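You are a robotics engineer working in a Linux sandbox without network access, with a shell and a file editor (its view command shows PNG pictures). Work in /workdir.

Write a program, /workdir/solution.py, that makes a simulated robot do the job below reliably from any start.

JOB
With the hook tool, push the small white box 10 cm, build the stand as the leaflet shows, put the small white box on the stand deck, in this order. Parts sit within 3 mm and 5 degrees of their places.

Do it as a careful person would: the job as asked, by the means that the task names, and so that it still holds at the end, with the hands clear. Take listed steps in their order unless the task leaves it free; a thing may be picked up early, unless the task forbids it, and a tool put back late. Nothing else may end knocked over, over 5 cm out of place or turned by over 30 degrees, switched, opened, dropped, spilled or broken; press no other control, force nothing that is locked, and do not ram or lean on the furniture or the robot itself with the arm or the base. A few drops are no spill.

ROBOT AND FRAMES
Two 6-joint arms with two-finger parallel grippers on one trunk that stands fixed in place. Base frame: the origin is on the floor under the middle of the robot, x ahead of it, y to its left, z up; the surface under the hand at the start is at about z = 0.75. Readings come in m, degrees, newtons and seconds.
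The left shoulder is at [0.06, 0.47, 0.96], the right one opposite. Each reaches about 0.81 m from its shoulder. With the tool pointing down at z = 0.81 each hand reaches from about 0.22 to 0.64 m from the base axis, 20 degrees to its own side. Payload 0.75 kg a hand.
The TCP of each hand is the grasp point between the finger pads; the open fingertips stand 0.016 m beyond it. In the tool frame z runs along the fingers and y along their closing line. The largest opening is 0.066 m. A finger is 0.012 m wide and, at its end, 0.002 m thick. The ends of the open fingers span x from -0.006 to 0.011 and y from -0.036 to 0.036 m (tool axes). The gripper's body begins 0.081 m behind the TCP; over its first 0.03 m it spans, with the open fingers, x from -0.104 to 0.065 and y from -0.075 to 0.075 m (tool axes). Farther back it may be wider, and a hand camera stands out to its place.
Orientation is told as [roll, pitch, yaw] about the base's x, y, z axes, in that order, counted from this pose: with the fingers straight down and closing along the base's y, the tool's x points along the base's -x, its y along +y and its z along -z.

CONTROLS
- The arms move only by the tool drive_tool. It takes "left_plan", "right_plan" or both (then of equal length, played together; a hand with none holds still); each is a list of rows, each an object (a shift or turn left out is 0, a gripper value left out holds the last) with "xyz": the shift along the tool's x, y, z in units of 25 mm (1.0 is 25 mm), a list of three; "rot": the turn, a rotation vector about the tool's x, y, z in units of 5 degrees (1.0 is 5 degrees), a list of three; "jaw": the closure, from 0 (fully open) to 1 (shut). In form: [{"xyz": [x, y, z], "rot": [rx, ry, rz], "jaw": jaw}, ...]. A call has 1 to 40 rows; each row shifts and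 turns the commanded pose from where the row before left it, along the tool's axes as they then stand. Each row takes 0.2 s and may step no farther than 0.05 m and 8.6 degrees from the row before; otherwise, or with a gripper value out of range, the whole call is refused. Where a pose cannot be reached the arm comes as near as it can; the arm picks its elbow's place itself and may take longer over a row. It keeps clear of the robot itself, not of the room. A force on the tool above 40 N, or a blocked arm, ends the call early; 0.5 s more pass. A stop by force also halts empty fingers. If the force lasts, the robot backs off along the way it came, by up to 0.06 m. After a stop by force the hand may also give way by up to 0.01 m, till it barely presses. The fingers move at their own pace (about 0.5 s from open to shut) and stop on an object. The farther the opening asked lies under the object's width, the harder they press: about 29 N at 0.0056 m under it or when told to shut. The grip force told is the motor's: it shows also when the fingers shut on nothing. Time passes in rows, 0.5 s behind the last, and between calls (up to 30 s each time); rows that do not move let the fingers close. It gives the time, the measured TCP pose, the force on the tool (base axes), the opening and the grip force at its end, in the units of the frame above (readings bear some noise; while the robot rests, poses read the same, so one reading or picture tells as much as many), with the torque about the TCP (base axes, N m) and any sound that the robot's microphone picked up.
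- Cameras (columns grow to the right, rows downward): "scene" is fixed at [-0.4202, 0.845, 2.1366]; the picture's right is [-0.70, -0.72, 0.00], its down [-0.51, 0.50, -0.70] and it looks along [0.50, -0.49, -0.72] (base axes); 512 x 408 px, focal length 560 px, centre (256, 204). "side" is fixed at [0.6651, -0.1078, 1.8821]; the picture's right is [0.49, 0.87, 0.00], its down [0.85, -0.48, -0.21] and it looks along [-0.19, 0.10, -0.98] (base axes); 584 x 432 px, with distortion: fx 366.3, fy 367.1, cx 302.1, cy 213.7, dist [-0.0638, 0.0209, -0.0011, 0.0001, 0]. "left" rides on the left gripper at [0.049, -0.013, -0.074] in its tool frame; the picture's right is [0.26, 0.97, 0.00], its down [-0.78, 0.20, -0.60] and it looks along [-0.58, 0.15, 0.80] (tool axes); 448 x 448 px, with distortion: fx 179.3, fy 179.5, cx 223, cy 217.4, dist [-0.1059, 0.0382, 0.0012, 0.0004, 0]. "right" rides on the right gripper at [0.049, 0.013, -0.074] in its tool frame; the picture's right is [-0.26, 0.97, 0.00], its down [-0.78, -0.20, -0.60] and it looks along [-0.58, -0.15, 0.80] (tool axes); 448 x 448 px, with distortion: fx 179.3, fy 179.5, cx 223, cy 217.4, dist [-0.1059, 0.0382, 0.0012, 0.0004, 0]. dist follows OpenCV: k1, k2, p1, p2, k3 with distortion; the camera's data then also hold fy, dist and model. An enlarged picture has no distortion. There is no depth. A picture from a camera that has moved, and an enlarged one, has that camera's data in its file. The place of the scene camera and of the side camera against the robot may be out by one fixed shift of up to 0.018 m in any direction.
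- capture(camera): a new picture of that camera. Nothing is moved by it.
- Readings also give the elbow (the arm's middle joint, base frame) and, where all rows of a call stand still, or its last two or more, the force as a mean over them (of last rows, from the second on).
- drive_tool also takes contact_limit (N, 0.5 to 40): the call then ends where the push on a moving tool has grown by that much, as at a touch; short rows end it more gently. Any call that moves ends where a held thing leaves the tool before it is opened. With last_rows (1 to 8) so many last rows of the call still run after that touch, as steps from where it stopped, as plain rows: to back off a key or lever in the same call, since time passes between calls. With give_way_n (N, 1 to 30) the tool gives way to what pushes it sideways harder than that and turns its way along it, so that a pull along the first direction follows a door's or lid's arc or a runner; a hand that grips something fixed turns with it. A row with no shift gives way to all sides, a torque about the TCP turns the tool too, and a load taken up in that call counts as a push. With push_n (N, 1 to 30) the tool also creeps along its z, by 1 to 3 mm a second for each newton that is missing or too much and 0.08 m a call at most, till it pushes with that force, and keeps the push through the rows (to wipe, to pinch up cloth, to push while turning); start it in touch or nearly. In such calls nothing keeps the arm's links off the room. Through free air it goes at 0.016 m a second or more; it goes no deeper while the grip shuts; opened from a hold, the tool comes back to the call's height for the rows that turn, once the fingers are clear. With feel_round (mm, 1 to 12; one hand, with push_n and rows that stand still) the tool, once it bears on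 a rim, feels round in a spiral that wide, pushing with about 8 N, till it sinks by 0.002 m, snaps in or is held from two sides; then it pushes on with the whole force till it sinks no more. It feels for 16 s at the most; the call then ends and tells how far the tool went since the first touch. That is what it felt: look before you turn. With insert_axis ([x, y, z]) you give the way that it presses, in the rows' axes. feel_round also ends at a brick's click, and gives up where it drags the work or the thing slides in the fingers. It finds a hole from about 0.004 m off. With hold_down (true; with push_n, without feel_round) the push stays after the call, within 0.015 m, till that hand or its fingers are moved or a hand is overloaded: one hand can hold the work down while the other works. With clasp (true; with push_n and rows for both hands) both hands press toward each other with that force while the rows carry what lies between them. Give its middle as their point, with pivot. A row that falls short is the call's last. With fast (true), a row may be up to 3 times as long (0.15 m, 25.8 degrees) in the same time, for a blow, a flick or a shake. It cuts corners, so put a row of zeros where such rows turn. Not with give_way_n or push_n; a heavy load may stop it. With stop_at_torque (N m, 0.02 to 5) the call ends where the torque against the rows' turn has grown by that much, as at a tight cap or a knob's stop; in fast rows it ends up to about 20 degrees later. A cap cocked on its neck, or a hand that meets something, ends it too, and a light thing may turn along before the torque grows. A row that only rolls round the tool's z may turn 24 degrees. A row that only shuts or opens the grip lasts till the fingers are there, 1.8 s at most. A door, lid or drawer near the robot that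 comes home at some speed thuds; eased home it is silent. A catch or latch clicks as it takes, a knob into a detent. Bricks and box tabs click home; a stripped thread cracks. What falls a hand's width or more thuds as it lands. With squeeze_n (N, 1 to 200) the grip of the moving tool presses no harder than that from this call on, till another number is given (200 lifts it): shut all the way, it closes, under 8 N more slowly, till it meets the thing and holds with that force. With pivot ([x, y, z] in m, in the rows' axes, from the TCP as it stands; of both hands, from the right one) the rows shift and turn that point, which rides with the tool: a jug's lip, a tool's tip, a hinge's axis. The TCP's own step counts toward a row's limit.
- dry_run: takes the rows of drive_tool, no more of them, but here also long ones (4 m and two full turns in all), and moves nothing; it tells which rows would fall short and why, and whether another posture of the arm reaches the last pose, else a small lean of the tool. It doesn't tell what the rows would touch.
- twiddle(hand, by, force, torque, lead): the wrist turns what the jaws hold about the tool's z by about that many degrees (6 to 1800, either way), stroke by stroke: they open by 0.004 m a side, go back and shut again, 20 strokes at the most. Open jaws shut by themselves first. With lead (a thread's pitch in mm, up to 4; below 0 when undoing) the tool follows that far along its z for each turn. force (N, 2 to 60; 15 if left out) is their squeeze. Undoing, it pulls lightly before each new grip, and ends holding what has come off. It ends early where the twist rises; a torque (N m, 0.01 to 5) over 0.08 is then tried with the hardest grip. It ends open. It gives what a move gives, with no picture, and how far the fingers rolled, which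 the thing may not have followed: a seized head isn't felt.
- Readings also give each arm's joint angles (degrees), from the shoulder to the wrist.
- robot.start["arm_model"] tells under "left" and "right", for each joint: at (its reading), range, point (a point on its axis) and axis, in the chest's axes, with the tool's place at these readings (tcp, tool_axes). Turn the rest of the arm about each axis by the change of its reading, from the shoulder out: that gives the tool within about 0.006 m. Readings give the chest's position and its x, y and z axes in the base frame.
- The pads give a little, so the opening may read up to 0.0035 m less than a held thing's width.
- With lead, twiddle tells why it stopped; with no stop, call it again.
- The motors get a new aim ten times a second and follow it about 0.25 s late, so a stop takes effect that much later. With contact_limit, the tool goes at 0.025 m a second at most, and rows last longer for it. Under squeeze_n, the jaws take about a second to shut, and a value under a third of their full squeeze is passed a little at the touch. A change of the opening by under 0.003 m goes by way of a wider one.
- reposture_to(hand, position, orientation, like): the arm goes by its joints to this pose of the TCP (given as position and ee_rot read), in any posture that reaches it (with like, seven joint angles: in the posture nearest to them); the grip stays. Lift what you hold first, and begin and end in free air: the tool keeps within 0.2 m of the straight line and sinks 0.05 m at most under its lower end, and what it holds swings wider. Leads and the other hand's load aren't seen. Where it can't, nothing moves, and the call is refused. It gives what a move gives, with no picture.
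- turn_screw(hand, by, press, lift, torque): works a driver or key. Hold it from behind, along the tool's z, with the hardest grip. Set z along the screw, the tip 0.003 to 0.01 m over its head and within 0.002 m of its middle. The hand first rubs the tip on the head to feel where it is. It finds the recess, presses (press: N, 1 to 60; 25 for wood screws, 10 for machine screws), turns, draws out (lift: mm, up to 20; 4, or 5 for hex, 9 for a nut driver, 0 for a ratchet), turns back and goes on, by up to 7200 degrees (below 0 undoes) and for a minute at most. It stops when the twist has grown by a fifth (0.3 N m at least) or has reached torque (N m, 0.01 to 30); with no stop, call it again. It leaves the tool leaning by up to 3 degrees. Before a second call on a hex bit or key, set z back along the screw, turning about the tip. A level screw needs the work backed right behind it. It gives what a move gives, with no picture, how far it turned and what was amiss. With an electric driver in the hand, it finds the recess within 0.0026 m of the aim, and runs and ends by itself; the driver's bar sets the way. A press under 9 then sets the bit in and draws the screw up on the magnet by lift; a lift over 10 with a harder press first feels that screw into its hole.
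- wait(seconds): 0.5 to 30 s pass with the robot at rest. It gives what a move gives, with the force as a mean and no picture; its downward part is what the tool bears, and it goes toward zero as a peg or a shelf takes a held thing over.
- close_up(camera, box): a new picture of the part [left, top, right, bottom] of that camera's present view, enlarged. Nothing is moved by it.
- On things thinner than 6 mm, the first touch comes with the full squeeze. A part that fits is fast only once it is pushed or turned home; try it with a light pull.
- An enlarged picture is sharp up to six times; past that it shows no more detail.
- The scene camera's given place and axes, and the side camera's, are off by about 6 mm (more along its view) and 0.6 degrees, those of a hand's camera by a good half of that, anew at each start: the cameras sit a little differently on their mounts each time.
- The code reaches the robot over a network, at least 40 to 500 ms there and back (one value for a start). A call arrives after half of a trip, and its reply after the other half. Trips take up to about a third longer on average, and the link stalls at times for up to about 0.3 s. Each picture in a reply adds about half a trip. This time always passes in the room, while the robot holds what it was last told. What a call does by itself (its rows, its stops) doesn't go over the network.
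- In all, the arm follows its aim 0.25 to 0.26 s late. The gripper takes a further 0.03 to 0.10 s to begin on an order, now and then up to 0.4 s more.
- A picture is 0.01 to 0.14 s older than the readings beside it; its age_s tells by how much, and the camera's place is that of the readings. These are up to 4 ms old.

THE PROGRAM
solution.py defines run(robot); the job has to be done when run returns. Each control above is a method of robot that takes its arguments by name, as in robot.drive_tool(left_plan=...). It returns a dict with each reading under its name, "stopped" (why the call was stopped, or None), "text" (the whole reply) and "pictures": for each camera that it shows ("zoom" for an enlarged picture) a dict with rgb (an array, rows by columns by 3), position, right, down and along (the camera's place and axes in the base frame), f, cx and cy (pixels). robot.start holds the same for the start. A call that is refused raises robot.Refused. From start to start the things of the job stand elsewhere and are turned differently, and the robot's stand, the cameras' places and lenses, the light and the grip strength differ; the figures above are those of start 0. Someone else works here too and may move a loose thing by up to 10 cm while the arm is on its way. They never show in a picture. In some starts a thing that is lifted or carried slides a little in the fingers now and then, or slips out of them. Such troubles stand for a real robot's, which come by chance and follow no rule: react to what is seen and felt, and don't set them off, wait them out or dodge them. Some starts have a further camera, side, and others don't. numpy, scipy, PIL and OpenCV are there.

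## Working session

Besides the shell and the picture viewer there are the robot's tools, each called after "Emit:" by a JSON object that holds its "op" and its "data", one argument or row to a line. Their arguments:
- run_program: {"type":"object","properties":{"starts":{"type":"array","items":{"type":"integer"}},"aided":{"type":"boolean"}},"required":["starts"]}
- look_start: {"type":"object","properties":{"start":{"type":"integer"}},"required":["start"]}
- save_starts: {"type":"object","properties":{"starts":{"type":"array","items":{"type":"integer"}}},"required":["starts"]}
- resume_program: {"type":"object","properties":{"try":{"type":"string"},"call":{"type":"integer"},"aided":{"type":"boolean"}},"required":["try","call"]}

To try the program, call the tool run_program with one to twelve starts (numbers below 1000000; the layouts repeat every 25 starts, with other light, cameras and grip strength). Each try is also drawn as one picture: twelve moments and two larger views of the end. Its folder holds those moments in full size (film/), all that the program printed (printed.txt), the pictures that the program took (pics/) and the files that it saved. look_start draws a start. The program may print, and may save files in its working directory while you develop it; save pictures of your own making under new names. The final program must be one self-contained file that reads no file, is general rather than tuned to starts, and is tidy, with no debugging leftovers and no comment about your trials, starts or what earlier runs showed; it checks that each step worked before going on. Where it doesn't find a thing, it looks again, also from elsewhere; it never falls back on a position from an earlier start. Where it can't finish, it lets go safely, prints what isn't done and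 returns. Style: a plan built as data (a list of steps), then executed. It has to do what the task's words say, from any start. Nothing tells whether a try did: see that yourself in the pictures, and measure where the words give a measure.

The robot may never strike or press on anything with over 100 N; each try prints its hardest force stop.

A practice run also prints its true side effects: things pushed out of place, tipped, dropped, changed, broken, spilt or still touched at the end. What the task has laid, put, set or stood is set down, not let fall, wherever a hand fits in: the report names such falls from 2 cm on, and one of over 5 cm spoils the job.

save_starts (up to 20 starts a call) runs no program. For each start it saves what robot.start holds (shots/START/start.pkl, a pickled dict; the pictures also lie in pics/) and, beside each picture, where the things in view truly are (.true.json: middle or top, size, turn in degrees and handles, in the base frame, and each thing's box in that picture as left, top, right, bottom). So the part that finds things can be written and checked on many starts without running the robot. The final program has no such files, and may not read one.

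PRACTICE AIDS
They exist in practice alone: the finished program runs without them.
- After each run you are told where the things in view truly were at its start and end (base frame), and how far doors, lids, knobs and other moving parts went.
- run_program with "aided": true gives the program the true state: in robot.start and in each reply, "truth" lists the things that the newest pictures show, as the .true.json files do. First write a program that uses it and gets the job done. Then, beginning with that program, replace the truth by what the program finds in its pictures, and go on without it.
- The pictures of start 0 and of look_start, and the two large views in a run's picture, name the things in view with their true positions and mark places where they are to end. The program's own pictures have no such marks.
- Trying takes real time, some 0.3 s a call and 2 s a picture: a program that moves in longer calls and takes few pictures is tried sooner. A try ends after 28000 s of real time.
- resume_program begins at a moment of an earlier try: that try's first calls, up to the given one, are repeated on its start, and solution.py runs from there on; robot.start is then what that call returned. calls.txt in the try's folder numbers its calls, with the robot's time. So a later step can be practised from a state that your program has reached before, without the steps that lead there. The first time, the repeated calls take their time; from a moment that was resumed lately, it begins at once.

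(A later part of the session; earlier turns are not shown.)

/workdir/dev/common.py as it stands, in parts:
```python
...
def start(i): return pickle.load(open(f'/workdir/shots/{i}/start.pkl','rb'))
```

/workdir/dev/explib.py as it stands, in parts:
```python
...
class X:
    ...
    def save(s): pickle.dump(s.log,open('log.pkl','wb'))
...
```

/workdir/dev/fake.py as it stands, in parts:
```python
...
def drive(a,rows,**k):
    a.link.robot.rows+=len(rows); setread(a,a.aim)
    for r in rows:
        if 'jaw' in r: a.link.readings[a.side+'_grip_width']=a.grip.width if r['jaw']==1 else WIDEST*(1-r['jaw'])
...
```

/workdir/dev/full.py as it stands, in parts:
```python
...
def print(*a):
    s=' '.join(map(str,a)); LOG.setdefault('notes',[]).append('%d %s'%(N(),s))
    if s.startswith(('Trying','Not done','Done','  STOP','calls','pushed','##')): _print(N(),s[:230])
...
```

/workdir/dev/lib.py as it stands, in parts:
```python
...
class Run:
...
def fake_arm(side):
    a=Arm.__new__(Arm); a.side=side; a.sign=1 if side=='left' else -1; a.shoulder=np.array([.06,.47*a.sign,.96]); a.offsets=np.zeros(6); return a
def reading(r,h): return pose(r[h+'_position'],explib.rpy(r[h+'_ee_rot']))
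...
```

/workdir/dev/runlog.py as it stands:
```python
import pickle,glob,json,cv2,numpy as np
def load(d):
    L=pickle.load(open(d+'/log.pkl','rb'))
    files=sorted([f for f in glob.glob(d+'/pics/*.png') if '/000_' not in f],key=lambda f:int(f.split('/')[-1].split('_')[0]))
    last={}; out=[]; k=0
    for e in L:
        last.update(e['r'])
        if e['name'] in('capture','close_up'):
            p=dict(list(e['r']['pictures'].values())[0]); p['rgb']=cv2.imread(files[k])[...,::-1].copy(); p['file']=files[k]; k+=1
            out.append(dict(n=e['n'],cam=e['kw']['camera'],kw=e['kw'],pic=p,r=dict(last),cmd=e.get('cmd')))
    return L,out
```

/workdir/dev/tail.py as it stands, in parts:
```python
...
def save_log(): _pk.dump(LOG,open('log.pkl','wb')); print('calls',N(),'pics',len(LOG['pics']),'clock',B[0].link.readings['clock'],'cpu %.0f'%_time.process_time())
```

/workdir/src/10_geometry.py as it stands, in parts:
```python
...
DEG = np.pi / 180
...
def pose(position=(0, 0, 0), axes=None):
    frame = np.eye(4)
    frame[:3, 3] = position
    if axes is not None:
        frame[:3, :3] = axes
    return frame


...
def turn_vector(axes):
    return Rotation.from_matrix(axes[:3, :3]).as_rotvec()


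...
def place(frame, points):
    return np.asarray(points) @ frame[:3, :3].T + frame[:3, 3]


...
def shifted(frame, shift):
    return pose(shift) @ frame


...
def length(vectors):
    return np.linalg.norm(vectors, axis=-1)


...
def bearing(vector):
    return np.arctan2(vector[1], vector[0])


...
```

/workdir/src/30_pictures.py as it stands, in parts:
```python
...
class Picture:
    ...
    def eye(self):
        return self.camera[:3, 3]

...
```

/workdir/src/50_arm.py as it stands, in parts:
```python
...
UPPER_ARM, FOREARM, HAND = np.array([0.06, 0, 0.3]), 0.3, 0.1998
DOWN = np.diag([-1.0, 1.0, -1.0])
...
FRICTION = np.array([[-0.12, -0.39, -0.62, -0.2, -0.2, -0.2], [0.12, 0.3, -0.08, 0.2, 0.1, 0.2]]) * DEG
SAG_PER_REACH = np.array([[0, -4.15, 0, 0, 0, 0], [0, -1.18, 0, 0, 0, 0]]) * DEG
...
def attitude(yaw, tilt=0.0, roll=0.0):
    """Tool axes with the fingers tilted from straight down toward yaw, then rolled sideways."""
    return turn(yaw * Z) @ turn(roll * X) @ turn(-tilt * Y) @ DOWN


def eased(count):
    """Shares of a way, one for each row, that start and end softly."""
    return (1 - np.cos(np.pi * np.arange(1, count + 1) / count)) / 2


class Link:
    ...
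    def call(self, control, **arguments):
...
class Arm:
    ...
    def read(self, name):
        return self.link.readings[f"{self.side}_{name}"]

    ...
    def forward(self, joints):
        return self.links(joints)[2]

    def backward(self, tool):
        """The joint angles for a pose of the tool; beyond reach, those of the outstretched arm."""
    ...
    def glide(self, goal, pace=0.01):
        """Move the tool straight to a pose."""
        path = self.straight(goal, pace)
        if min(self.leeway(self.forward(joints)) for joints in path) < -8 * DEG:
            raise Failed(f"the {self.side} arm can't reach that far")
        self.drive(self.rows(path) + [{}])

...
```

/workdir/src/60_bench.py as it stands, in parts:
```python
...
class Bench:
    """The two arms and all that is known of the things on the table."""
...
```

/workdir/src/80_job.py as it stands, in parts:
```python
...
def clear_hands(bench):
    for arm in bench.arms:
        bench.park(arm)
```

```bash
cd /workdir && cat dev/tail.py dev/full.py dev/lib.py dev/common.py dev/build.py; cat dev/fake.py dev/fakeall.sh; ls
```

```text
# ---- development logging
import pickle as _pk, time as _time, base64 as _b64, traceback as _tb
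np.set_printoptions(linewidth=200,suppress=True,formatter={'float':lambda v:'%.1f'%v})
LOG={'calls':[],'pics':[],'fits':[],'states':{}}; B=[None]; TR={}
_call=Link.call
def _truth(r):
    for t in r.get('truth') or []:
        if 'centre' in t:
            if t['name']=='stand leg':
                L=TR.setdefault('legs',[]); L[:]=[l for l in L if length(np.array(l['centre'])-t['centre'])>.02]+[t]
            else: TR[t['name']]=t
def call(self,control,**kw):
    r=_call(self,control,**kw); _truth(r)
    e=dict(name=control,kw=kw,r={k:v for k,v in r.items() if k!='pictures'})
    if B[0]: e['arms']={a.side:dict(aim=a.aim,rising=a.rising,offsets=a.offsets,tool=a.tool) for a in B[0].arms}
    LOG['calls'].append(e)
    if r.get('stopped'): print('  STOP',len(LOG['calls']),r['stopped'])
    for l in r['text'].split('\n'):
        if any(w in l.lower() for w in('sound','heard','click','thud','out of reach','went')): print('  TEXT',len(LOG['calls']),l[:200])
    return r
Link.call=call
_picture=Arm.picture
def picture(self,points):
    p=_picture(self,points); p.index=len(LOG['pics'])
    LOG['pics'].append(dict(n=len(LOG['calls']),side=self.side,camera=p.camera,f=p.focus,c=p.middle+.5,tool=self.tool,opening=self.opening,points=np.mean(points,0),truth=self.link.readings.get('truth')))
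    return p
Arm.picture=picture
_fit=fit
def fit(shape,guess,doubt,pictures,*a,**k):
    r=_fit(shape,guess,doubt,pictures,*a,**k)
    name=next((t.name for t in B[0].things if t.shape is shape),'?')
    LOG['fits'].append(dict(name=name,pics=[p.index for p in pictures],guess=guess,pose=r.pose,quality=r.quality))
    return r
_init=Bench.__init__
def init(self,robot):
    _init(self,robot); B[0]=self; _truth(robot.start); LOG['start']={k:v for k,v in robot.start.items() if k!='pictures'}
Bench.__init__=init
def N(): return len(LOG['calls'])
def show(T): return '%s %s'%(T[:3,3]*1e3,Rotation.from_matrix(T[:3,:3]).as_euler('xyz',True))
def save_log(): _pk.dump(LOG,open('log.pkl','wb')); print('calls',N(),'pics',len(LOG['pics']),'clock',B[0].link.readings['clock'],'cpu %.0f'%_time.process_time())

def tr_of(t):
    key={'base':'stand base','box':'small white box','hook':'hook tool','deck':'stand deck','leaflet':'box stand leaflet'}.get(t.name,t.name.replace(' post',' marker post'))
    C=[c for c in B[0].link.readings.get('truth') or [] if 'centre' in c and c['name'].endswith(key)]
    if not C: return ''
    m=place(t.pose,(.2085,.0835,0)) if t.name=='hook' else t.middle
    c=min(C,key=lambda c:length(m-c['centre'])); return 'T%s y%d t%d'%(c['centre'],c['yaw'],c['tilt'])
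_check_hold=check_hold
def check_hold(b,a):
    h=a.hold; n=len(LOG['fits']); r=_check_hold(b,a)
    LOG.setdefault('notes',[]).append('%d hold %s q%.2f w%.1f %s %s'%(N(),a.load.name,max(f['quality'] for f in LOG['fits'][n:]),a.opening*1e3,untwist(pose(-PAD)@a.hold@inverse(h)@pose(PAD))*([1e3]*3+[1/DEG]*3),tr_of(a.load))); return r
_print=print
def print(*a):
    s=' '.join(map(str,a)); LOG.setdefault('notes',[]).append('%d %s'%(N(),s))
    if s.startswith(('Trying','Not done','Done','  STOP','calls','pushed','##')): _print(N(),s[:230])
_attempt=attempt
def attempt(b,words,*a):
    LOG.setdefault('notes',[]).append('%d == %s (%.0f s)'%(N(),words,b.link.readings['clock']))
    LOG['states'][N()]=dict(words=words,arms=[(x.offsets,x.mount,x.nominal_mount,x.aim,x.rising) for x in b.arms],things=[(t.local,b.things.index(t.support) if t.support else None) for t in b.things])
    return _attempt(b,words,*a)
_run=run
def run(robot):
    try: _run(robot)
    except Exception: _tb.print_exc()
    finally: save_log(); open('notes.txt','w').write('\n'.join(LOG.get('notes',[]))+'\n')
import sys,glob,pickle,time; sys.path.insert(0,'/workdir/dev')
for _f in sorted(glob.glob('/workdir/src/*.py')): exec(compile(open(_f).read(),_f,'exec'))
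import runlog, explib
np.set_printoptions(linewidth=220,suppress=True,formatter={'float':lambda v:'%.2f'%v})
def stated(d): return pose(d['position'],Rotation.from_matrix(np.array([d['right'],d['down'],d['along']]).T).as_matrix())
def draw(pic,items,z=1.3,gamma=0.7,text=''):
    im=cv2.resize((255*(pic.rgb[...,::-1]/255.)**gamma).astype(np.uint8),None,fx=z,fy=z,interpolation=cv2.INTER_CUBIC)
    for k,(shape,T) in enumerate(items):
        try: px=vis(pic,shape,T)[1]
        except ValueError: continue
        for u in px: cv2.circle(im,tuple(np.clip(((u+.5)*z-.5)*16,-1e6,1e6).astype(int)),12,[(0,255,0),(255,0,255),(0,0,255),(255,255,0)][k%4],-1,cv2.LINE_AA,4)
    cv2.putText(im,text,(4,16),0,.5,(0,0,0),3); cv2.putText(im,text,(4,16),0,.5,(0,255,255),1)
    return im
def sheet(ims,cols=3,out='/tmp/a.png'):
    h=max(i.shape[0] for i in ims); w=max(i.shape[1] for i in ims)
    M=np.zeros((h*((len(ims)+cols-1)//cols),w*cols,3),np.uint8)
    for k,i in enumerate(ims): M[k//cols*h:k//cols*h+i.shape[0],k%cols*w:k%cols*w+i.shape[1]]=i
    cv2.imwrite(out,M)
def dims(make,p0,items,doubt,rounds=(8,6,4,3,2.5,2.5),ps=0.004):
    """items: [pictures,pose,(extra arg)]"""
    from scipy.spatial import cKDTree
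    p=np.array(p0,float); doubt=np.array(doubt,float)
    for width in rounds:
        A=np.eye(len(p))/ps**2; b=np.zeros(len(p)); qs=[]
        Hs=[]
        for it in items:
            Jp,Jx,R,W=[],[],[],[]
            for pic in it[0]:
                mk=lambda p:make(*p,*getattr(pic,'extra',()))
                T=it[1]; P,px,n,c=vis(pic,mk(p),T)
                if len(P)<10: continue
                q,w=pic.edges(px,n,c,width); eye=place(inverse(T),pic.eye)
                res=lambda P,T:((pic.pixels(place(T,P))-q)*n).sum(1)
                r=res(P,T); J=[]
                for k in range(len(p)):
                    d=p.copy(); d[k]+=1e-7; F=np.vstack([e for s in mk(d) for e in s.outline(eye)])[:,:3]; dd,idx=cKDTree(F).query(P)
                    J.append((res(F[idx],T)-r)/1e-7*(dd<1e-6))
                Jp.append(np.array(J).T); Jx.append(np.array([(res(P,T@twist(d*1e-6))-r)/1e-6 for d in np.eye(6)]).T); R.append(r); W.append(w/(1+(r/(width/2.5))**2)**2)
            if not R: continue
            Jp,Jx,r,w=np.vstack(Jp),np.vstack(Jx),np.concatenate(R),np.concatenate(W); qs.append(np.mean((abs(r)<1.2)&(w>.1)))
            Hx=np.linalg.inv(Jx.T@(Jx*w[:,None])+np.diag(1/doubt**2)); C=Jp.T@(Jx*w[:,None]); g=Jx.T@(w*r)
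            if len(it)>2: g=g+untwist(inverse(it[2])@it[1])/doubt**2
            A+=Jp.T@(Jp*w[:,None])-C@Hx@C.T; b+=Jp.T@(w*r)-C@Hx@g; Hs.append((it,Hx,C,g))
        dp=-np.linalg.solve(A,b); p=p+dp
        for it,Hx,C,g in Hs: it[1]=it[1]@twist(-Hx@(g+C.T@dp))
    print(p*1e3,'q',np.array(qs))
    return p
class Run:
    def __init__(s,d):
        s.d=d=glob.glob(f'/workdir/runs/{d}')[0] if not d.startswith('/') else d; s.name=d.split('/')[-1]; s.start=int(d.split('start')[-1])
        s.L=pickle.load(open(d+'/log.pkl','rb')); s.calls,s.pics,s.fits=s.L['calls'],s.L['pics'],s.L['fits']
        s.files=sorted([f for f in glob.glob(d+'/pics/*_zoom.png')],key=lambda f:int(f.split('/')[-1].split('_')[0]))
        zs=[k+1 for k,c in enumerate(s.calls) if c['name']=='close_up']; s.files=s.files[len(s.files)-len(zs):] if len(s.files)>len(zs) else s.files
        s.file=dict(zip(zs,s.files))
    def pic(s,i):
        e=s.pics[i]; p=Picture(dict(rgb=cv2.imread(s.file[e['n']])[...,::-1].copy(),f=e['f'],cx=e['c'][0],cy=e['c'][1]),e['camera'],[(finger_blinds(e['opening']),e['tool'])]); p.e=e; return p
    def view(s,i,z=.8,gamma=.7):
        p=s.pic(i); last={}; i%=len(s.pics)
        for f in s.fits:
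            if i in f['pics'] and f['name']!='?' and f['quality']>=last.get(f['name'],f)['quality']-.03: last[f['name']]=f
        return draw(p,[(shape_of(n),f['pose']) for n,f in last.items()],z,gamma,'%d c%d %s '%(i,p.e['n'],p.e['side'][0])+' '.join('%s %.2f'%(n[:5],f['quality']) for n,f in last.items()))
    def truth(s,name): return [t for t in s.L['start']['truth'] if t['name']==name and 'centre' in t]
def shape_of(n):
    n=n.split()[0]
    return post_shape(n) if n in PINS else globals().get(n.upper(),LEG)
def fake_arm(side):
    a=Arm.__new__(Arm); a.side=side; a.sign=1 if side=='left' else -1; a.shoulder=np.array([.06,.47*a.sign,.96]); a.offsets=np.zeros(6); return a
def reading(r,h): return pose(r[h+'_position'],explib.rpy(r[h+'_ee_rot']))
def jlog(r,h,lo,hi):
    a=fake_arm(h); prev=None; F=lambda v:' '.join('%5.2f'%x for x in v)
    for k,c in enumerate(r.calls):
        if h+'_position' not in c['r']: continue
        q=a.backward(reading(c['r'],h))/DEG; m=a.backward(c['arms'][h]['aim'])/DEG
        if lo<=k+1<=hi: print(k+1,'%2d'%len(c['kw'].get(h+'_plan',[])),'dq',F(np.clip(q-prev,-9,9)),'| lag',F(m-q),'| q',np.round(q).astype(int) if k+1==lo else '',c['r'][h+'_ft_force'])
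        prev=q
def plot(rows,out='/tmp/a.png',W=1500,H=150,xs=None):
    im=np.full((H*len(rows),W,3),255,np.uint8)
    for k,(name,series,lo,hi) in enumerate(rows):
        n=len(series[0]); fy=lambda v:(k*H+(hi-np.clip(v,lo,hi))/(hi-lo)*(H-1)); fx=lambda i:i*(W-1)/max(n-1,1)
        for i in range(0,n,10): cv2.line(im,(int(fx(i)),k*H),(int(fx(i)),k*H+H),(230,230,230)); k==0 and cv2.putText(im,str(i),(int(fx(i)),H-4),0,.35,(0,0,0))
        cv2.line(im,(0,int(fy(0))),(W,int(fy(0))),(200,200,200)); cv2.line(im,(0,k*H),(W,k*H),(0,0,0))
        for s,c in zip(series,[(200,0,0),(0,0,220),(0,150,0),(0,0,0)]):
            P=np.c_[fx(np.arange(n)),fy(np.array(s))].astype(np.int32); cv2.polylines(im,[P],False,c,1,cv2.LINE_AA); [cv2.circle(im,tuple(map(int,p)),2,c,-1) for p in P]
        cv2.putText(im,'%s [%g,%g]'%(name,lo,hi),(4,k*H+14),0,.45,(0,0,0))
    cv2.imwrite(out,im)

def vis(pic,shape,T):
    o=pic.outline(shape,T); m=pic.shows(place(T,o[0])); return [c[m] for c in o]
def tp(t,dz=None): return flat(*t['centre'][:2],t['yaw']*DEG,t['foot_top_z'][0] if dz is None else t['centre'][2]+dz)
import json, pickle, glob, numpy as np
def truth(i):
    out={}
    legs=[]
    for f in glob.glob(f'/workdir/shots/{i}/pics/*.true.json'):
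        for t in json.load(open(f))['things']:
            if 'centre' not in t: 
                out['goal']=t; continue
            if t['name']=='stand leg':
                if not any(np.allclose(l['centre'],t['centre']) for l in legs): legs.append(t)
            else: out[t['name']]=t
    out['legs']=legs
    return out
def start(i): return pickle.load(open(f'/workdir/shots/{i}/start.pkl','rb'))
import sys,glob
s=''.join(open(f).read() for f in sorted(glob.glob('/workdir/src/*.py')))
for f in sys.argv[1:]: s+=open('/workdir/dev/'+f+'.py').read()
compile(s,'solution.py','exec'); open('/workdir/solution.py','w').write(s); print(len(s.split('\n')),'lines')
"""Kinematic-only run of the job on true layouts."""
import sys; sys.path.insert(0,'/workdir/dev')
import lib; from lib import *
from common import truth,start
import traceback
class Robot:
    class Refused(Exception): pass
    def __init__(s,i): s.start=start(i); s.rows=0
def setread(a,T):
    R=a.link.readings; R[a.side+'_position']=T[:3,3]; R[a.side+'_ee_rot']=Rotation.from_matrix(T[:3,:3]@DOWN).as_euler('xyz',True)
def drive(a,rows,**k):
    a.link.robot.rows+=len(rows); setread(a,a.aim)
    for r in rows:
        if 'jaw' in r: a.link.readings[a.side+'_grip_width']=a.grip.width if r['jaw']==1 else WIDEST*(1-r['jaw'])
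Arm.drive=drive; Arm.lag=lambda a,j:0; Arm.strain=lambda *a:0; Arm.nudge=lambda a,g:(setattr(a,'aim',g),setread(a,g)); Arm.anchor=lambda a:0
Bench.sight=lambda *a:True
def ch(b,a): a.load.pose=a.tool@a.hold; return True
lib.check_hold=ch; lib.print=lambda *a:0
def make(i):
    T=truth(i); b=Bench(Robot(i))
    b.base.pose=tp(T['stand base']); b.box.pose=tp(T['small white box']); b.hook.pose=tp(T['hook tool'],0)@pose((-.2085,-.0835,0)); b.deck.pose=tp(T['stand deck'],-.016)
    for l,t in zip(b.legs,T['legs']): l.pose=tp(t)
    for c,p in b.posts.items():
        t=T.get(c+' marker post',dict(centre=[.3,-.5+.05*len(c),.77],yaw=0,foot_top_z=[.75],tilt=0)); p.pose=tp(t)
        if t['tilt']>60: p.pose=flat(*t['centre'][:2],float(__import__('os').environ.get('LY',140))*DEG,.758)@pose(axes=turn(90*DEG*Y))@pose(-p.centre)
    b.trays[0].pose=tp(T['leg tray']); b.trays[1].pose=tp(T['deck tray']) if 'deck tray' in T else flat(.38,-.36,-np.pi/2)
    h=b.hook.pose; b.leaflet.pose=tp(T['box stand leaflet'])@pose((0,-.094,0)) if 'box stand leaflet' in T else flat(.68,place(h,(.44,0,0))[1]-.26,-np.pi/2)
    b.hook_home=b.hook.pose
    return b
def paint(im,b,things,col):
    P=lambda p:tuple(map(int,(190-p[1]*280,280-p[0]*280)))
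    for t in things:
        for q in cover(t.shape,t.pose) if isinstance(t,Thing) else cover(*t): cv2.circle(im,P(q),max(1,int(q[3]*280)),col,-1)
def desc(a,g):
    return '%s%d'%(a.side[0],(a.load.grips or SOCKET_GRIPS).index(g))
if __name__=='__main__':
  for i in map(int,sys.argv[1:]):
    b=make(i); im=np.full((240,380,3),255,np.uint8); paint(im,b,b.things,(200,200,200)); out=[]; t0=time.time()
    def tk(b,a,t,g,tool,f=take): f(b,a,t,g,tool); out.append('%s:%s/%d'%(t.name[:4],desc(a,g),a.leeway(a.tool)/DEG))
    def rl(a,f=release): out[-1]+='>%d'%(a.leeway(a.tool)/DEG); f(a)
    def bs(b,o,h,f=best_stroke):
        r=f(b,o,h)
        if len(h)==1 and b.holder(b.hook):
            s=r[1]; w=unit((s[3]-s[1])[:3,3]); paint(im,b,[(HOOK,s[1])],(255,180,120)); b.next=flat(*(o+PUSH*w)[:2],bearing(w))
        return r
    def st(a,*k,f=Arm.settle if not hasattr(Arm,'_s') else Arm._s):
        Arm._s=f; f(a,*k)
        if getattr(b,"next",None) is not None: b.box.pose=b.next; b.next=None
    lib.take,lib.release,lib.best_stroke,Arm.settle=tk,rl,bs,st
    try:
        clear_hands(b); push_box(b); paint(im,b,[b.box],(0,0,255)); lay_hook(b); paint(im,b,[b.hook],(0,160,0)); draw_base(b); paint(im,b,[b.base],(0,0,0))
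        for k in range(4): fit_leg(b,k)
        fit_deck(b)
        for c in PINS: fit_post(b,c)
        put_box(b); return_hook(b); clear_hands(b)
    except Failed as e: out.append('FAILED %s @%s'%(e,[f.name for f in traceback.extract_tb(e.__traceback__)][1:]))
    print(i,'%.0fs rows %d'%(time.time()-t0,b.link.robot.rows),' '.join(out),flush=True); cv2.putText(im,str(i),(5,20),0,.6,(0,0,0)); cv2.imwrite('/tmp/f%02d.png'%i,im)
cd /workdir; export OMP_NUM_THREADS=1 OPENBLAS_NUM_THREADS=1
python dev/fake.py $(seq 0 2 24) > /tmp/o0 2>&1 & python dev/fake.py $(seq 1 2 24) > /tmp/o1 2>&1; wait; cat /tmp/o0 /tmp/o1 | sort -n
python -c "
import sys; sys.path.insert(0,'dev')
from lib import *
sheet([cv2.imread('/tmp/f%02d.png'%i) for i in range(25)],5)"
dev
pics
runs
shots
solution.py
src
start0
```

View /workdir/start0/pics/000_scene.png

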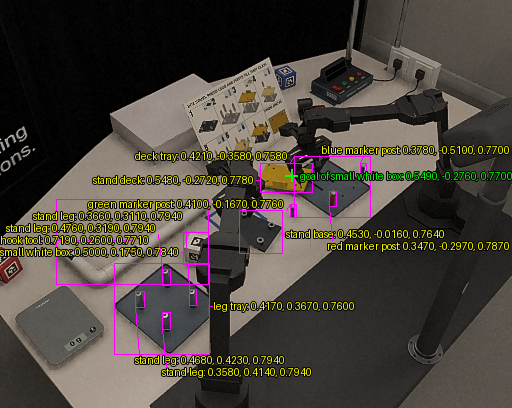

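```bash
cd /workdir && cat runs/014_start13/notes.txt | cut -c1-200 | head -90; cat dev/x6.py
```

```text
0 == clear the hands (0 s)
2 == calibrate the arms (11 s)
31 == find the things (120 s)
92 == push the box with the hook (332 s)
107 hold hook q0.89 w39.4 [0.9 0.4 -0.6 0.5 1.2 -0.6] T[0.717, 0.257, 0.791] y-84 t1
112 hold hook q0.84 w39.4 [-0.5 0.2 0.5 -0.1 -0.1 0.1] T[0.585, 0.295, 0.867] y-162 t7
131 pushed 0.10517267510347673
131 == lay the hook down (447 s)
135 hold hook q0.86 w39.4 [0.5 -0.2 -0.7 -0.2 0.4 0.2] T[0.783, 0.293, 0.787] y-83 t3
150 == clear the hands (494 s)
151 Done.
151 calls 151 pics 54 clock 502.0 cpu 81

_run2=run
def run(robot):
    c=[t for t in robot.start['truth'] if t['name']=='small white box' and 'centre' in t][0]['centre']
    if c[0]<.6 or c[1]>.41: PLAN[:]=[s for s in PLAN if 'hook' not in s[0]]
    else: PLAN[:]=PLAN[:5]+PLAN[-1:]
    _run2(robot)
```

```bash
cd /workdir && cat runs/014_start20/notes.txt | cut -c1-200 | head -70; cat runs/014_start11/notes.txt | cut -c1-200 | head -70
```

```text
0 == clear the hands (0 s)
2 == calibrate the arms (12 s)
31 == find the things (108 s)
94 == push the box with the hook (299 s)
107 hold hook q0.88 w39.3 [0.4 -0.5 1.7 -0.5 -0.3 -0.7] T[0.751, 0.244, 0.787] y-82 t2
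113 hold hook q0.81 w39.3 [-0.2 -0.0 0.4 0.5 0.2 -0.0] T[0.612, 0.341, 0.921] y-160 t19
132 pushed 0.10116504209623564
132 == lay the hook down (403 s)
135 hold hook q0.88 w39.3 [0.8 -0.0 -0.8 -1.1 -0.2 0.2] T[0.589, 0.119, 0.788] y-166 t2
146 == clear the hands (432 s)
147 Done.
147 calls 147 pics 55 clock 437.9 cpu 82
0 == clear the hands (0 s)
2 == calibrate the arms (11 s)
31 == find the things (121 s)
90 == draw the base within reach (316 s)
113 == press leg 1 into the base (379 s)
129 hold leg q0.91 w16.5 [0.2 0.5 -0.1 0.2 0.6 -0.0] T[0.321, 0.455, 0.823] y-87 t0
130   TEXT 130 left hand out of reach, approached as far as the arm can: row 27 (row 27: the arm would meet the robot's body; short by 0.013 m and 0.0 degrees)
137 hold leg q0.38 w16.5 [-0.0 0.0 -0.0 0.0 0.0 -0.0] T[0.334, -0.042, 0.826] y-149 t84
141 leg peck [-0.1 -1.5 7.3]
143 4 [2.6 -3.8 -6.8]
144 8 [3.4 -5.9 -7.8]
145 12 [4.2 -12.2 -11.3]
146 18 [4.0 -20.0 -15.9]
150 == press leg 2 into the base (471 s)
162 hold leg q0.83 w16.5 [0.2 0.5 -0.4 -0.0 0.5 -0.1] T[0.44, 0.36, 0.822] y-86 t0
168 hold leg q0.88 w16.5 [0.0 0.0 -0.0 0.1 0.1 -0.0] T[0.395, 0.006, 0.82] y114 t1
178 leg peck [0.4 0.0 9.8]
180   TEXT 180 heard: snap
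180 4 [-0.4 -0.3 1.1]
184 == press leg 3 into the base (540 s)
198 hold leg q0.80 w16.5 [-0.1 0.5 -1.6 1.0 -1.1 -0.0] T[0.328, 0.354, 0.824] y-86 t1
203 hold leg q0.80 w16.5 [0.1 -0.0 0.0 -0.1 0.0 0.0] T[0.272, 0.044, 0.821] y145 t0
217 leg peck [1.6 2.6 14.0]
221 hold leg q0.81 w16.5 [-0.2 0.0 0.1 -0.3 2.6 0.0] T[0.273, 0.043, 0.822] y145 t2
235 leg peck [-0.8 0.2 9.3]
237   TEXT 237 heard: snap
237 4 [-0.2 0.7 0.6]
241 == press leg 4 into the base (637 s)
255 hold leg q0.81 w16.5 [0.0 0.5 -0.2 -0.1 -0.0 0.0] T[0.433, 0.462, 0.823] y-86 t0
261 hold leg q0.77 w16.5 [0.2 -0.0 0.0 0.2 -0.0 -0.0] T[0.332, 0.089, 0.82] y180 t0
269 leg peck [-0.3 -0.4 9.3]
271   TEXT 271 heard: snap
271 4 [-0.6 -0.3 0.5]
275 == put the deck on the legs (707 s)
290 hold deck q0.79 w9.2 [0.3 -0.4 -0.4 -0.3 -0.2 -0.4] T[0.514, -0.379, 0.803] y-28 t6
296 hold deck q0.74 w9.2 [-0.3 0.1 6.2 -0.4 -0.0 0.2] T[0.333, 0.024, 0.855] y127 t1
312 deck peck [1.0 0.1 3.9]
314 2 [0.3 1.2 0.7]
320 == press the red post on its pin (796 s)
336 hold red post q0.84 w14.5 [0.4 -0.7 -0.6 -1.0 -0.1 -0.0] T[0.286, -0.309, 0.815] y-83 t1
337   TEXT 337 right hand out of reach, approached as far as the arm can: row 28 (row 28: the arm would meet the robot's body; short by 0.005 m and 0.0 degrees)
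344 hold red post q0.85 w14.5 [-0.1 -0.0 0.3 0.4 0.4 -0.0] T[0.336, -0.065, 0.889] y167 t1
354 red post peck [-0.6 0.9 6.8]
356 2 [0.8 -2.1 -0.9]
357 4 [2.2 -4.4 -5.5]
358 6 [4.9 -5.9 -7.4]
359 8 [5.7 -8.8 -7.8]
360 11 [8.2 -10.4 -8.8]
362   TEXT 362 heard: thud
364 == press the green post on its pin (892 s)
380 hold green post q0.82 w14.5 [0.1 -0.6 -0.6 0.1 0.2 0.0] T[0.374, -0.243, 0.804] y-7 t0
386 hold green post q0.81 w14.5 [0.2 0.0 -0.2 -0.2 -0.2 0.0] T[0.249, 0.052, 0.883] y178 t1
394 green post peck [-0.4 0.9 5.7]
396   TEXT 396 heard: snap
396 2 [-0.6 0.3 1.2]
400 == press the blue post on its pin (968 s)
416 hold blue post q0.76 w14.9 [0.2 -0.6 -0.3 -0.1 -0.3 -0.0] T[0.377, -0.185, 0.799] y166 t0
422 hold blue post q0.83 w14.5 [2.2 -0.1 1.0 -0.0 1.0 -0.0] T[0.328, 0.112, 0.874] y66 t0
436 blue post peck [0.4 -0.9 3.3]
437   TEXT 437 heard: snap
441 == put the box on the deck (1049 s)
456 hold box q0.79 w61.4 [0.5 0.6 -0.7 0.5 0.1 0.4] T[0.406, 0.204, 0.812] y-106 t0
457   TEXT 457 left hand out of reach, approached as far as the arm can: row 37 (row 37: the arm would meet the robot's body; short by 0.015 m and 0.0 degrees)
460 hold box q0.74 w61.4 [0.1 -0.0 -0.2 0.1 0.6 -0.0] T[0.4, 0.08, 0.879] y138 t1
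462   STOP 462 stopped (left hand): the held thing left the tool; the commanded pose is now the measured one
480 == clear the hands (1145 s)
481 Done.
481 calls 481 pics 96 clock 1152.7 cpu 97
```

```bash
cd /workdir && python -c "
import sys; sys.path.insert(0,'dev')
from lib import *
r=Run('014_start11')
def jl(r,h,lo,hi):
    a=fake_arm(h); prev=None; F=lambda v:' '.join('%5.2f'%x for x in v); pm=None
    for k,c in enumerate(r.calls):
        if h+'_position' not in c['r']: continue
        q=a.backward(reading(c['r'],h))/DEG; m=a.backward(c['arms'][h]['aim'])/DEG
        if lo<=k+1<=hi: print(k+1,c['name'][:4],'%.1f'%c['r']['clock'],'dm',F(np.clip(m-pm,-9,9)),'| dq',F(np.clip(q-prev,-9,9)),'| lag',F(m-q),'|',np.round(np.array(c['r'][h+'_position'])*1e3,1))
        prev=q; pm=m
jl(r,'left',200,237)
print(r.calls[205]['r']['text'])
"
```

```text
200 driv 580.2 dm  0.24  2.20  1.81  0.40 -3.47 -0.40 | dq  0.06  2.38  0.74  0.30 -3.17 -0.38 | lag  0.14 -0.31  0.28  0.10 -0.66  0.01 | [276.90 50.40 840.90]
201 repo 581.3 dm  0.00  0.20  0.09 -0.40 -0.30  0.40 | dq  0.01  0.20  0.13 -0.06 -0.53  0.17 | lag  0.13 -0.32  0.24 -0.24 -0.42  0.24 | [277.20 49.90 838.80]
202 wait 582.7 dm  0.00  0.00  0.00  0.00  0.00  0.00 | dq -0.00  0.00  0.09  0.01 -0.09 -0.11 | lag  0.13 -0.32  0.16 -0.25 -0.33  0.35 | [277.10 50.10 838.40]
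205 repo 585.9 dm -0.28  0.49 -0.83 -0.13 -0.23 -0.05 | dq  0.04  0.43  0.06 -0.36 -0.16  0.18 | lag -0.19 -0.26 -0.73 -0.02 -0.40  0.12 | [276.20 50.40 834.70]
206 wait 587.3 dm  0.00  0.00  0.00  0.00  0.00  0.00 | dq -0.04  0.10 -0.21 -0.00  0.01 -0.04 | lag -0.15 -0.36 -0.52 -0.02 -0.41  0.16 | [276.40 49.30 834.90]
207 repo 588.4 dm  0.01 -2.08  0.48  0.40  0.06 -0.39 | dq -0.06 -0.01  0.03  0.37 -0.25 -0.28 | lag -0.08 -2.42 -0.07  0.01 -0.10  0.05 | [277.20 49.00 834.90]
208 wait 589.8 dm  0.00  0.00  0.00  0.00  0.00  0.00 | dq -0.03 -0.04  0.02  0.12  0.01 -0.01 | lag -0.05 -2.38 -0.09 -0.11 -0.11  0.06 | [277.20 49.10 835.10]
209 repo 590.9 dm  0.22 -0.02  0.01 -0.40  0.31  0.38 | dq  0.06  0.00  0.04 -0.39  0.09  0.31 | lag  0.12 -2.41 -0.11 -0.12  0.11  0.13 | [276.50 49.30 834.90]
210 wait 592.3 dm  0.00  0.00  0.00  0.00  0.00  0.00 | dq  0.05 -0.04  0.05 -0.14  0.00  0.13 | lag  0.07 -2.37 -0.17  0.02  0.11 -0.00 | [276.40 49.50 835.00]
211 repo 593.4 dm -0.23  0.01 -0.60  0.40 -0.25 -0.39 | dq -0.00 -0.07 -0.01  0.23 -0.03 -0.05 | lag -0.16 -2.30 -0.75  0.18 -0.10 -0.34 | [277.10 49.50 835.60]
212 wait 594.8 dm  0.00  0.00  0.00  0.00  0.00  0.00 | dq -0.01  0.01 -0.09 -0.01 -0.01 -0.01 | lag -0.15 -2.31 -0.66  0.19 -0.09 -0.33 | [277.30 48.90 836.00]
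213 repo 595.9 dm -0.01  2.08  0.60 -0.40 -0.06 -0.01 | dq -0.00  0.02 -0.00 -0.21 -0.01 -0.16 | lag -0.16 -0.25 -0.05 -0.00 -0.14 -0.18 | [276.80 48.60 835.90]
214 wait 597.3 dm  0.00  0.00  0.00  0.00  0.00  0.00 | dq -0.03  0.08 -0.05  0.03  0.05 -0.15 | lag -0.13 -0.33 -0.01 -0.03 -0.20 -0.03 | [276.60 48.60 835.40]
215 repo 598.5 dm  0.02 -2.09  0.02  0.40 -0.01  0.42 | dq -0.05 -0.01  0.05  0.20 -0.05  0.22 | lag -0.05 -2.41 -0.04  0.16 -0.15  0.18 | [276.60 48.80 835.20]
216 wait 599.8 dm  0.00  0.00  0.00  0.00  0.00  0.00 | dq -0.02 -0.02 -0.00  0.13  0.02 -0.10 | lag -0.04 -2.39 -0.04  0.03 -0.17  0.28 | [276.80 48.90 835.40]
217 driv 602.3 dm  0.24  2.90  0.35 -0.40 -1.17  0.00 | dq  0.02  0.15  0.29 -0.14 -1.23  0.25 | lag  0.19  0.36  0.01 -0.23 -0.11  0.03 | [277.70 47.00 833.30]
218 driv 604.2 dm  0.00 -3.40 -1.12  0.00  2.21 -0.40 | dq  0.06 -0.48 -0.28 -0.17  1.77 -0.30 | lag  0.13 -2.56 -0.82 -0.06  0.33 -0.07 | [276.00 49.80 837.90]
219 repo 605.3 dm -0.00  0.20  0.10  0.40 -0.60  0.40 | dq  0.03 -0.01 -0.06  0.10 -0.03  0.07 | lag  0.10 -2.35 -0.67  0.24 -0.24  0.26 | [276.70 49.60 838.30]
220 wait 606.7 dm  0.00  0.00  0.00  0.00  0.00  0.00 | dq -0.00 -0.08 -0.05  0.16 -0.07  0.40 | lag  0.10 -2.27 -0.62  0.08 -0.17 -0.14 | [277.40 49.20 839.20]
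223 repo 609.4 dm  0.28 -1.16  3.84 -1.40 -4.76  1.11 | dq  0.12 -0.75  3.01 -1.08 -4.50  0.63 | lag  0.26 -2.68  0.21 -0.24 -0.44  0.34 | [275.60 50.20 833.10]
224 wait 610.7 dm  0.00  0.00  0.00  0.00  0.00  0.00 | dq  0.12 -0.15  0.28 -0.37 -0.29  0.49 | lag  0.14 -2.52 -0.07  0.13 -0.15 -0.15 | [275.50 50.60 833.20]
225 repo 611.9 dm  0.03 -0.06 -0.07  0.40  0.13 -0.37 | dq  0.08 -0.05  0.05  0.34  0.07 -0.46 | lag  0.09 -2.53 -0.18  0.18 -0.09 -0.06 | [276.60 51.70 833.30]
226 wait 613.2 dm  0.00  0.00  0.00  0.00  0.00  0.00 | dq  0.01 -0.05 -0.04  0.00  0.08  0.00 | lag  0.08 -2.48 -0.15  0.18 -0.17 -0.06 | [276.70 51.70 833.80]
227 repo 614.3 dm -0.26 -0.01 -0.08 -0.39  0.08  0.36 | dq -0.00 -0.05 -0.03 -0.20  0.11  0.43 | lag -0.18 -2.44 -0.20 -0.01 -0.19 -0.13 | [276.20 51.50 834.30]
228 wait 615.7 dm  0.00  0.00  0.00  0.00  0.00  0.00 | dq -0.01 -0.06  0.08 -0.01 -0.11  0.00 | lag -0.17 -2.38 -0.27  0.01 -0.07 -0.13 | [276.10 51.40 834.50]
229 repo 616.8 dm -0.00  2.07 -0.58  0.40  0.03 -0.40 | dq -0.05  0.09 -0.44  0.42  0.11 -0.34 | lag -0.12 -0.40 -0.42 -0.01 -0.16 -0.19 | [277.70 49.80 835.80]
230 wait 618.2 dm  0.00  0.00  0.00  0.00  0.00  0.00 | dq -0.02  0.02 -0.04  0.01  0.01 -0.03 | lag -0.10 -0.42 -0.38 -0.01 -0.17 -0.16 | [277.60 49.60 835.80]
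231 repo 619.3 dm -0.02 -2.06  0.69 -0.40 -0.14  0.39 | dq -0.01 -0.01  0.25 -0.50 -0.11  0.15 | lag -0.11 -2.47  0.05  0.09 -0.21  0.08 | [275.90 50.00 834.80]
232 wait 620.7 dm  0.00  0.00  0.00  0.00  0.00  0.00 | dq -0.02 -0.04  0.05  0.00 -0.01 -0.02 | lag -0.09 -2.43  0.00  0.08 -0.20  0.09 | [275.70 50.10 834.90]
233 repo 621.8 dm  0.28  0.00  0.02  0.39 -0.02 -0.35 | dq  0.04 -0.02  0.00  0.11  0.01  0.06 | lag  0.15 -2.41  0.03  0.36 -0.24 -0.32 | [276.20 50.40 835.00]
234 wait 623.2 dm  0.00  0.00  0.00  0.00  0.00  0.00 | dq  0.01 -0.03  0.02 -0.00  0.02  0.01 | lag  0.14 -2.37  0.01  0.36 -0.26 -0.33 | [276.20 50.50 835.20]
235 driv 625.7 dm -0.00  2.91  0.34 -0.02 -1.19  0.03 | dq  0.05  0.77  0.30  0.27 -1.01 -0.39 | lag  0.09 -0.24  0.05  0.07 -0.44  0.09 | [277.20 51.30 827.90]
236 driv 628.2 dm -0.24  0.88  0.29 -0.42 -1.17  0.43 | dq -0.06  0.83  0.31 -0.18 -1.32  0.43 | lag -0.09 -0.18  0.03 -0.18 -0.30  0.09 | [276.90 50.50 820.40]
237 driv 629.7 dm  0.00  0.41  0.28  0.44  0.24 -0.40 | dq -0.06  0.11  0.08  0.29 -0.21 -0.25 | lag -0.04  0.12  0.23 -0.03  0.15 -0.06 | [277.10 50.70 819.20]
clock: 587.3
left_position: [0.2764, 0.0493, 0.8349]
left_ee_rot: [-2.2, -7.1, -65.2]
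left_ft_force: [-6.3, 11.9, 3.4]
left_mean force: [-6.04, 13.01, 2.47]
left_moment: [0.3, 0.07, -0.03]
left_grip_width: 0.0165
left_grip_force: 28.2
left_joint angles: [61.7, 28.7, 0.0, 93.9, 3.4, 50.5, -5.7]
left_elbow: [0.1529, 0.297, 1.195]
right_position: [0.3105, -0.4651, 1.0462]
right_ee_rot: [-3.5, -15.0, 3.5]
right_ft_force: [0.1, -0.5, 0.1]
right_mean force: [-0.02, 0.13, -0.05]
right_moment: [-0.03, -0.01, -0.02]
right_grip_width: 0.066
right_grip_force: 0.1
right_joint angles: [4.0, -30.6, 0.0, 122.4, -3.8, 73.3, 1.5]
right_elbow: [-0.0411, -0.4769, 1.2491]
chest position: [0.0, 0.0001, 0.9601]
chest axes: [[1.0, 0.0, 0.0], [0.0, 1.0, 0.0], [0.0, 0.0, 1.0]]
```

```bash
cd /workdir && cat > dev/f2.py <<'EOF'
import sys; sys.path.insert(0,'dev')
from lib import *
def fuse(a,r,h):
    T=reading(r,h); q=a.backward(T)
    j=np.delete(np.array(r[h+'_joint angles']),2)*DEG
    return q,j,T
rows=[]
for d in ['014_start11','014_start12','013_start2','013_start12']:
    r=Run(d)
    for h in ('left','right'):
        a=fake_arm(h); Q=[fuse(a,c['r'],h) for c in r.calls if h+'_position' in c['r']]
        q=np.array([x[0] for x in Q]); j=np.array([x[1] for x in Q])
        sg=np.sign((q*j).sum(0)); off=np.median(q-j*sg,0)
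        print(d,h,sg,off/DEG,np.std(q-j*sg,0)/DEG)
        def est(rr):
            q,j,T=fuse(a,rr,h); j=j*sg+off
            J=np.array([np.r_[(a.forward(q+1e-6*e)-T)[:3,3],turn_vector(a.forward(q+1e-6*e)[:3,:3]@T[:3,:3].T)] for e in np.eye(6)]).T/1e-6
            W=np.r_[[1/5e-5]*3,[1/(.035*DEG)]*3]
            A=np.vstack([J*W[:,None],np.eye(6)/(.035*DEG)]); b=np.r_[np.zeros(6),(j-q)/(.035*DEG)]
            return q+np.linalg.lstsq(A,b,rcond=None)[0]
        last=None
        for k,c in enumerate(r.calls):
            if c['name']=='reposture_to' and c['kw']['hand']==h and r.calls[k+1]['name']=='wait' and last is not None:
                rows.append((est(last['r']),a.backward(c['arms'][h]['aim']),est(c['r']),est(r.calls[k+1]['r']),a.backward(last['arms'][h]['aim'])))
            if h+'_position' in c['r']: last=c
R=np.array(rows)/DEG; print(len(R)); np.save('/tmp/R.npy',R)
for j in range(6):
    x=R[:,1,j]-R[:,0,j]; y=R[:,3,j]-R[:,0,j]; y1=R[:,2,j]-R[:,0,j]
    edges=[-9,-3.5,-2.8,-2.5,-2.2,-1.8,-1.2,-.8,-.6,-.45,-.3,-.2,-.12,0,.12,.2,.3,.45,.8,9]
    print('J',j+1,' '.join('%.2f>%.2f/%.2f±%.2f(%d)'%(x[m].mean(),y1[m].mean(),y[m].mean(),np.std((x-y)[m]),m.sum()) for lo,hi in zip(edges,edges[1:]) for m in [(x>lo)&(x<=hi)] if m.sum()>3))
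EOF
python dev/f2.py
```

```text
014_start11 left [-1.00 1.00 1.00 -1.00 1.00 -1.00] [-0.01 -0.10 0.11 0.02 -0.04 -0.06] [0.04 0.04 0.05 0.06 0.06 0.07]
014_start11 right [1.00 1.00 1.00 1.00 1.00 1.00] [0.01 -0.07 0.10 0.00 -0.07 0.07] [0.04 0.05 0.05 0.05 0.07 0.06]
014_start12 left [-1.00 1.00 1.00 -1.00 1.00 -1.00] [-0.02 -0.10 0.10 0.02 -0.04 -0.06] [0.05 0.04 0.06 0.06 0.05 0.07]
014_start12 right [-1.00 -1.00 1.00 -1.00 1.00 1.00] [4.43 -60.09 0.10 0.90 -0.06 0.05] [86.22 54.14 0.24 56.95 18.29 61.88]
013_start2 left [-1.00 1.00 1.00 -1.00 1.00 -1.00] [-0.00 -0.04 0.09 -0.01 -0.04 -0.03] [0.05 0.05 0.07 0.06 0.05 0.07]
013_start2 right [1.00 1.00 1.00 1.00 1.00 1.00] [-0.03 -0.10 0.08 0.00 -0.04 0.05] [0.05 0.05 0.07 0.07 0.06 0.08]
013_start12 left [-1.00 1.00 1.00 -1.00 1.00 -1.00] [-0.04 -0.10 0.11 -0.01 -0.06 -0.05] [0.04 0.04 0.04 0.06 0.05 0.06]
013_start12 right [1.00 1.00 1.00 1.00 1.00 1.00] [-0.01 -0.09 0.07 -0.04 -0.05 0.05] [0.04 0.04 0.05 0.06 0.05 0.06]
141
J 1 -3.29>-0.08/-0.15±0.22(7) -0.24>-0.08/-0.10±0.07(8) -0.16>-0.04/-0.06±0.05(27) -0.10>-0.02/-0.03±0.02(10) 0.11>0.03/0.04±0.06(7) 0.16>0.05/0.06±0.05(33) 0.24>0.06/0.07±0.07(13) 0.34>0.19/0.24±0.08(6) 4.37>0.16/0.18±1.80(6)
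J 2 -2.99>-0.13/-0.18±0.18(19) -2.66>-0.03/-0.08±0.11(22) -2.39>-0.03/-0.07±0.09(17) -1.66>-0.01/-0.07±0.07(6) -0.32>0.06/0.08±0.07(4) -0.25>0.08/0.17±0.12(11) -0.04>0.14/0.18±0.17(11) 0.17>0.33/0.39±0.15(4) 0.60>0.52/0.60±0.21(10)
J 3 -0.90>-0.25/-0.33±0.17(11) -0.72>-0.03/-0.10±0.10(10) -0.24>0.04/0.04±0.03(5) -0.17>-0.01/0.01±0.06(5) -0.08>0.03/0.04±0.05(13) 0.07>0.09/0.12±0.12(18) 0.17>0.16/0.24±0.15(12) 0.25>0.22/0.27±0.13(8) 0.38>0.23/0.28±0.11(13) 0.59>0.47/0.56±0.15(9) 2.69>2.58/2.75±0.13(4)
J 4 -2.07>-0.35/-0.33±0.80(4) -0.54>-0.29/-0.30±0.19(5) -0.37>-0.19/-0.20±0.15(22) -0.27>-0.13/-0.16±0.14(17) -0.16>-0.15/-0.23±0.09(4) 0.24>0.16/0.19±0.20(9) 0.37>0.16/0.20±0.17(29) 0.52>0.24/0.24±0.17(14)
J 5 -1.35>-0.99/-1.16±0.23(4) -0.97>-0.64/-0.71±0.23(16) -0.73>-0.47/-0.51±0.13(10) -0.51>-0.33/-0.35±0.18(15) -0.36>-0.16/-0.18±0.12(11) -0.25>-0.07/-0.09±0.11(7) -0.15>0.03/-0.02±0.03(9) -0.07>0.00/0.05±0.13(7) 0.07>0.01/-0.02±0.10(9) 0.16>0.06/0.08±0.14(6) 0.24>0.13/0.16±0.21(10) 0.39>0.19/0.25±0.24(5)
J 6 -0.66>-0.24/-0.29±0.17(12) -0.50>-0.30/-0.31±0.22(7) -0.38>-0.21/-0.23±0.24(26) -0.25>-0.11/-0.17±0.18(11) 0.15>0.04/0.05±0.08(4) 0.24>0.14/0.11±0.09(15) 0.38>0.18/0.22±0.15(17) 0.54>0.36/0.36±0.22(11) 3.82>0.72/0.75±2.95(13)
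```

```bash
cd /workdir && cp -r src /tmp/src_bak_1 && cat > dev/x7.py <<'EOF'

def run(robot):
    b=Bench(robot); rng=np.random.default_rng(int(abs(robot.start['left_position'][0])*1e4)); OUT=[]
    try:
        clear_hands(b)
        def seed(a,q): return np.insert(np.array([-a.sign,1,1,-a.sign,1,-a.sign])*(q/DEG-np.array([0,-.09,.1,0,-.05,-.05*a.sign])),2,0).tolist()
        def send(a,cmd,exact):
            a.aim=a.forward(cmd); ang=Rotation.from_matrix(a.aim[:3,:3]@DOWN).as_euler('xyz',True)
            b.link.call('reposture_to',hand=a.side,position=a.aim[:3,3].tolist(),orientation=ang.tolist(),like=seed(a,cmd) if exact else list(a.read('joint angles')))
        def lag(a,q,lean):
            reach=length((place(a.forward(q),-HAND/2*Z)-a.shoulder)[:2]); lo,hi=FRICTION+reach*SAG_PER_REACH
            return (hi+lo+lean*(hi-lo))/2
        for a in b.arms:
            for k in range(6):
                p=np.array([rng.uniform(.27,.4),a.sign*rng.uniform(-.04,.12),.92]); T=pose(p,attitude(bearing(p-a.shoulder)+rng.uniform(-.3,.3),rng.choice([10,25])*DEG))
                a.drive(a.rows([a.joints+(a.backward(shifted(T,.03*Z))-a.joints)*s for s in eased(25 if k==0 else 10)])+[{}]); a.glide(T,.005)
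                exact=k%3>0
                for n in range(7):
                    G=shifted(T,rng.normal(size=3)*.0007-.002*n*Z); q0=a.joints; q=a.backward(G); lean=np.clip((q-q0)/(.08*DEG),-1,1)
                    cmd=q+lag(a,q,lean); r0=dict(b.link.readings); send(a,cmd,exact); r1=dict(b.link.readings)
                    if k%2: send(a,q+lag(a,q,0),exact)
                    else: b.link.call('wait',seconds=.5)
                    f=lambda r:{k:v for k,v in r.items() if k.startswith(a.side)}
                    OUT.append(dict(side=a.side,k=k,exact=exact,G=G,cmd=cmd,lean=lean,r=[f(r0),f(r1),f(b.link.readings)]))
            rest=pose((0.3,0.46*a.sign,1.04),attitude(0,10*DEG)); a.drive(a.rows([a.joints+(a.backward(rest)-a.joints)*s for s in eased(20)]))
    except Exception: _tb.print_exc()
    _pk.dump(OUT,open('out.pkl','wb')); save_log()
EOF
python dev/build.py tail x7
```

```text
1634 lines
```

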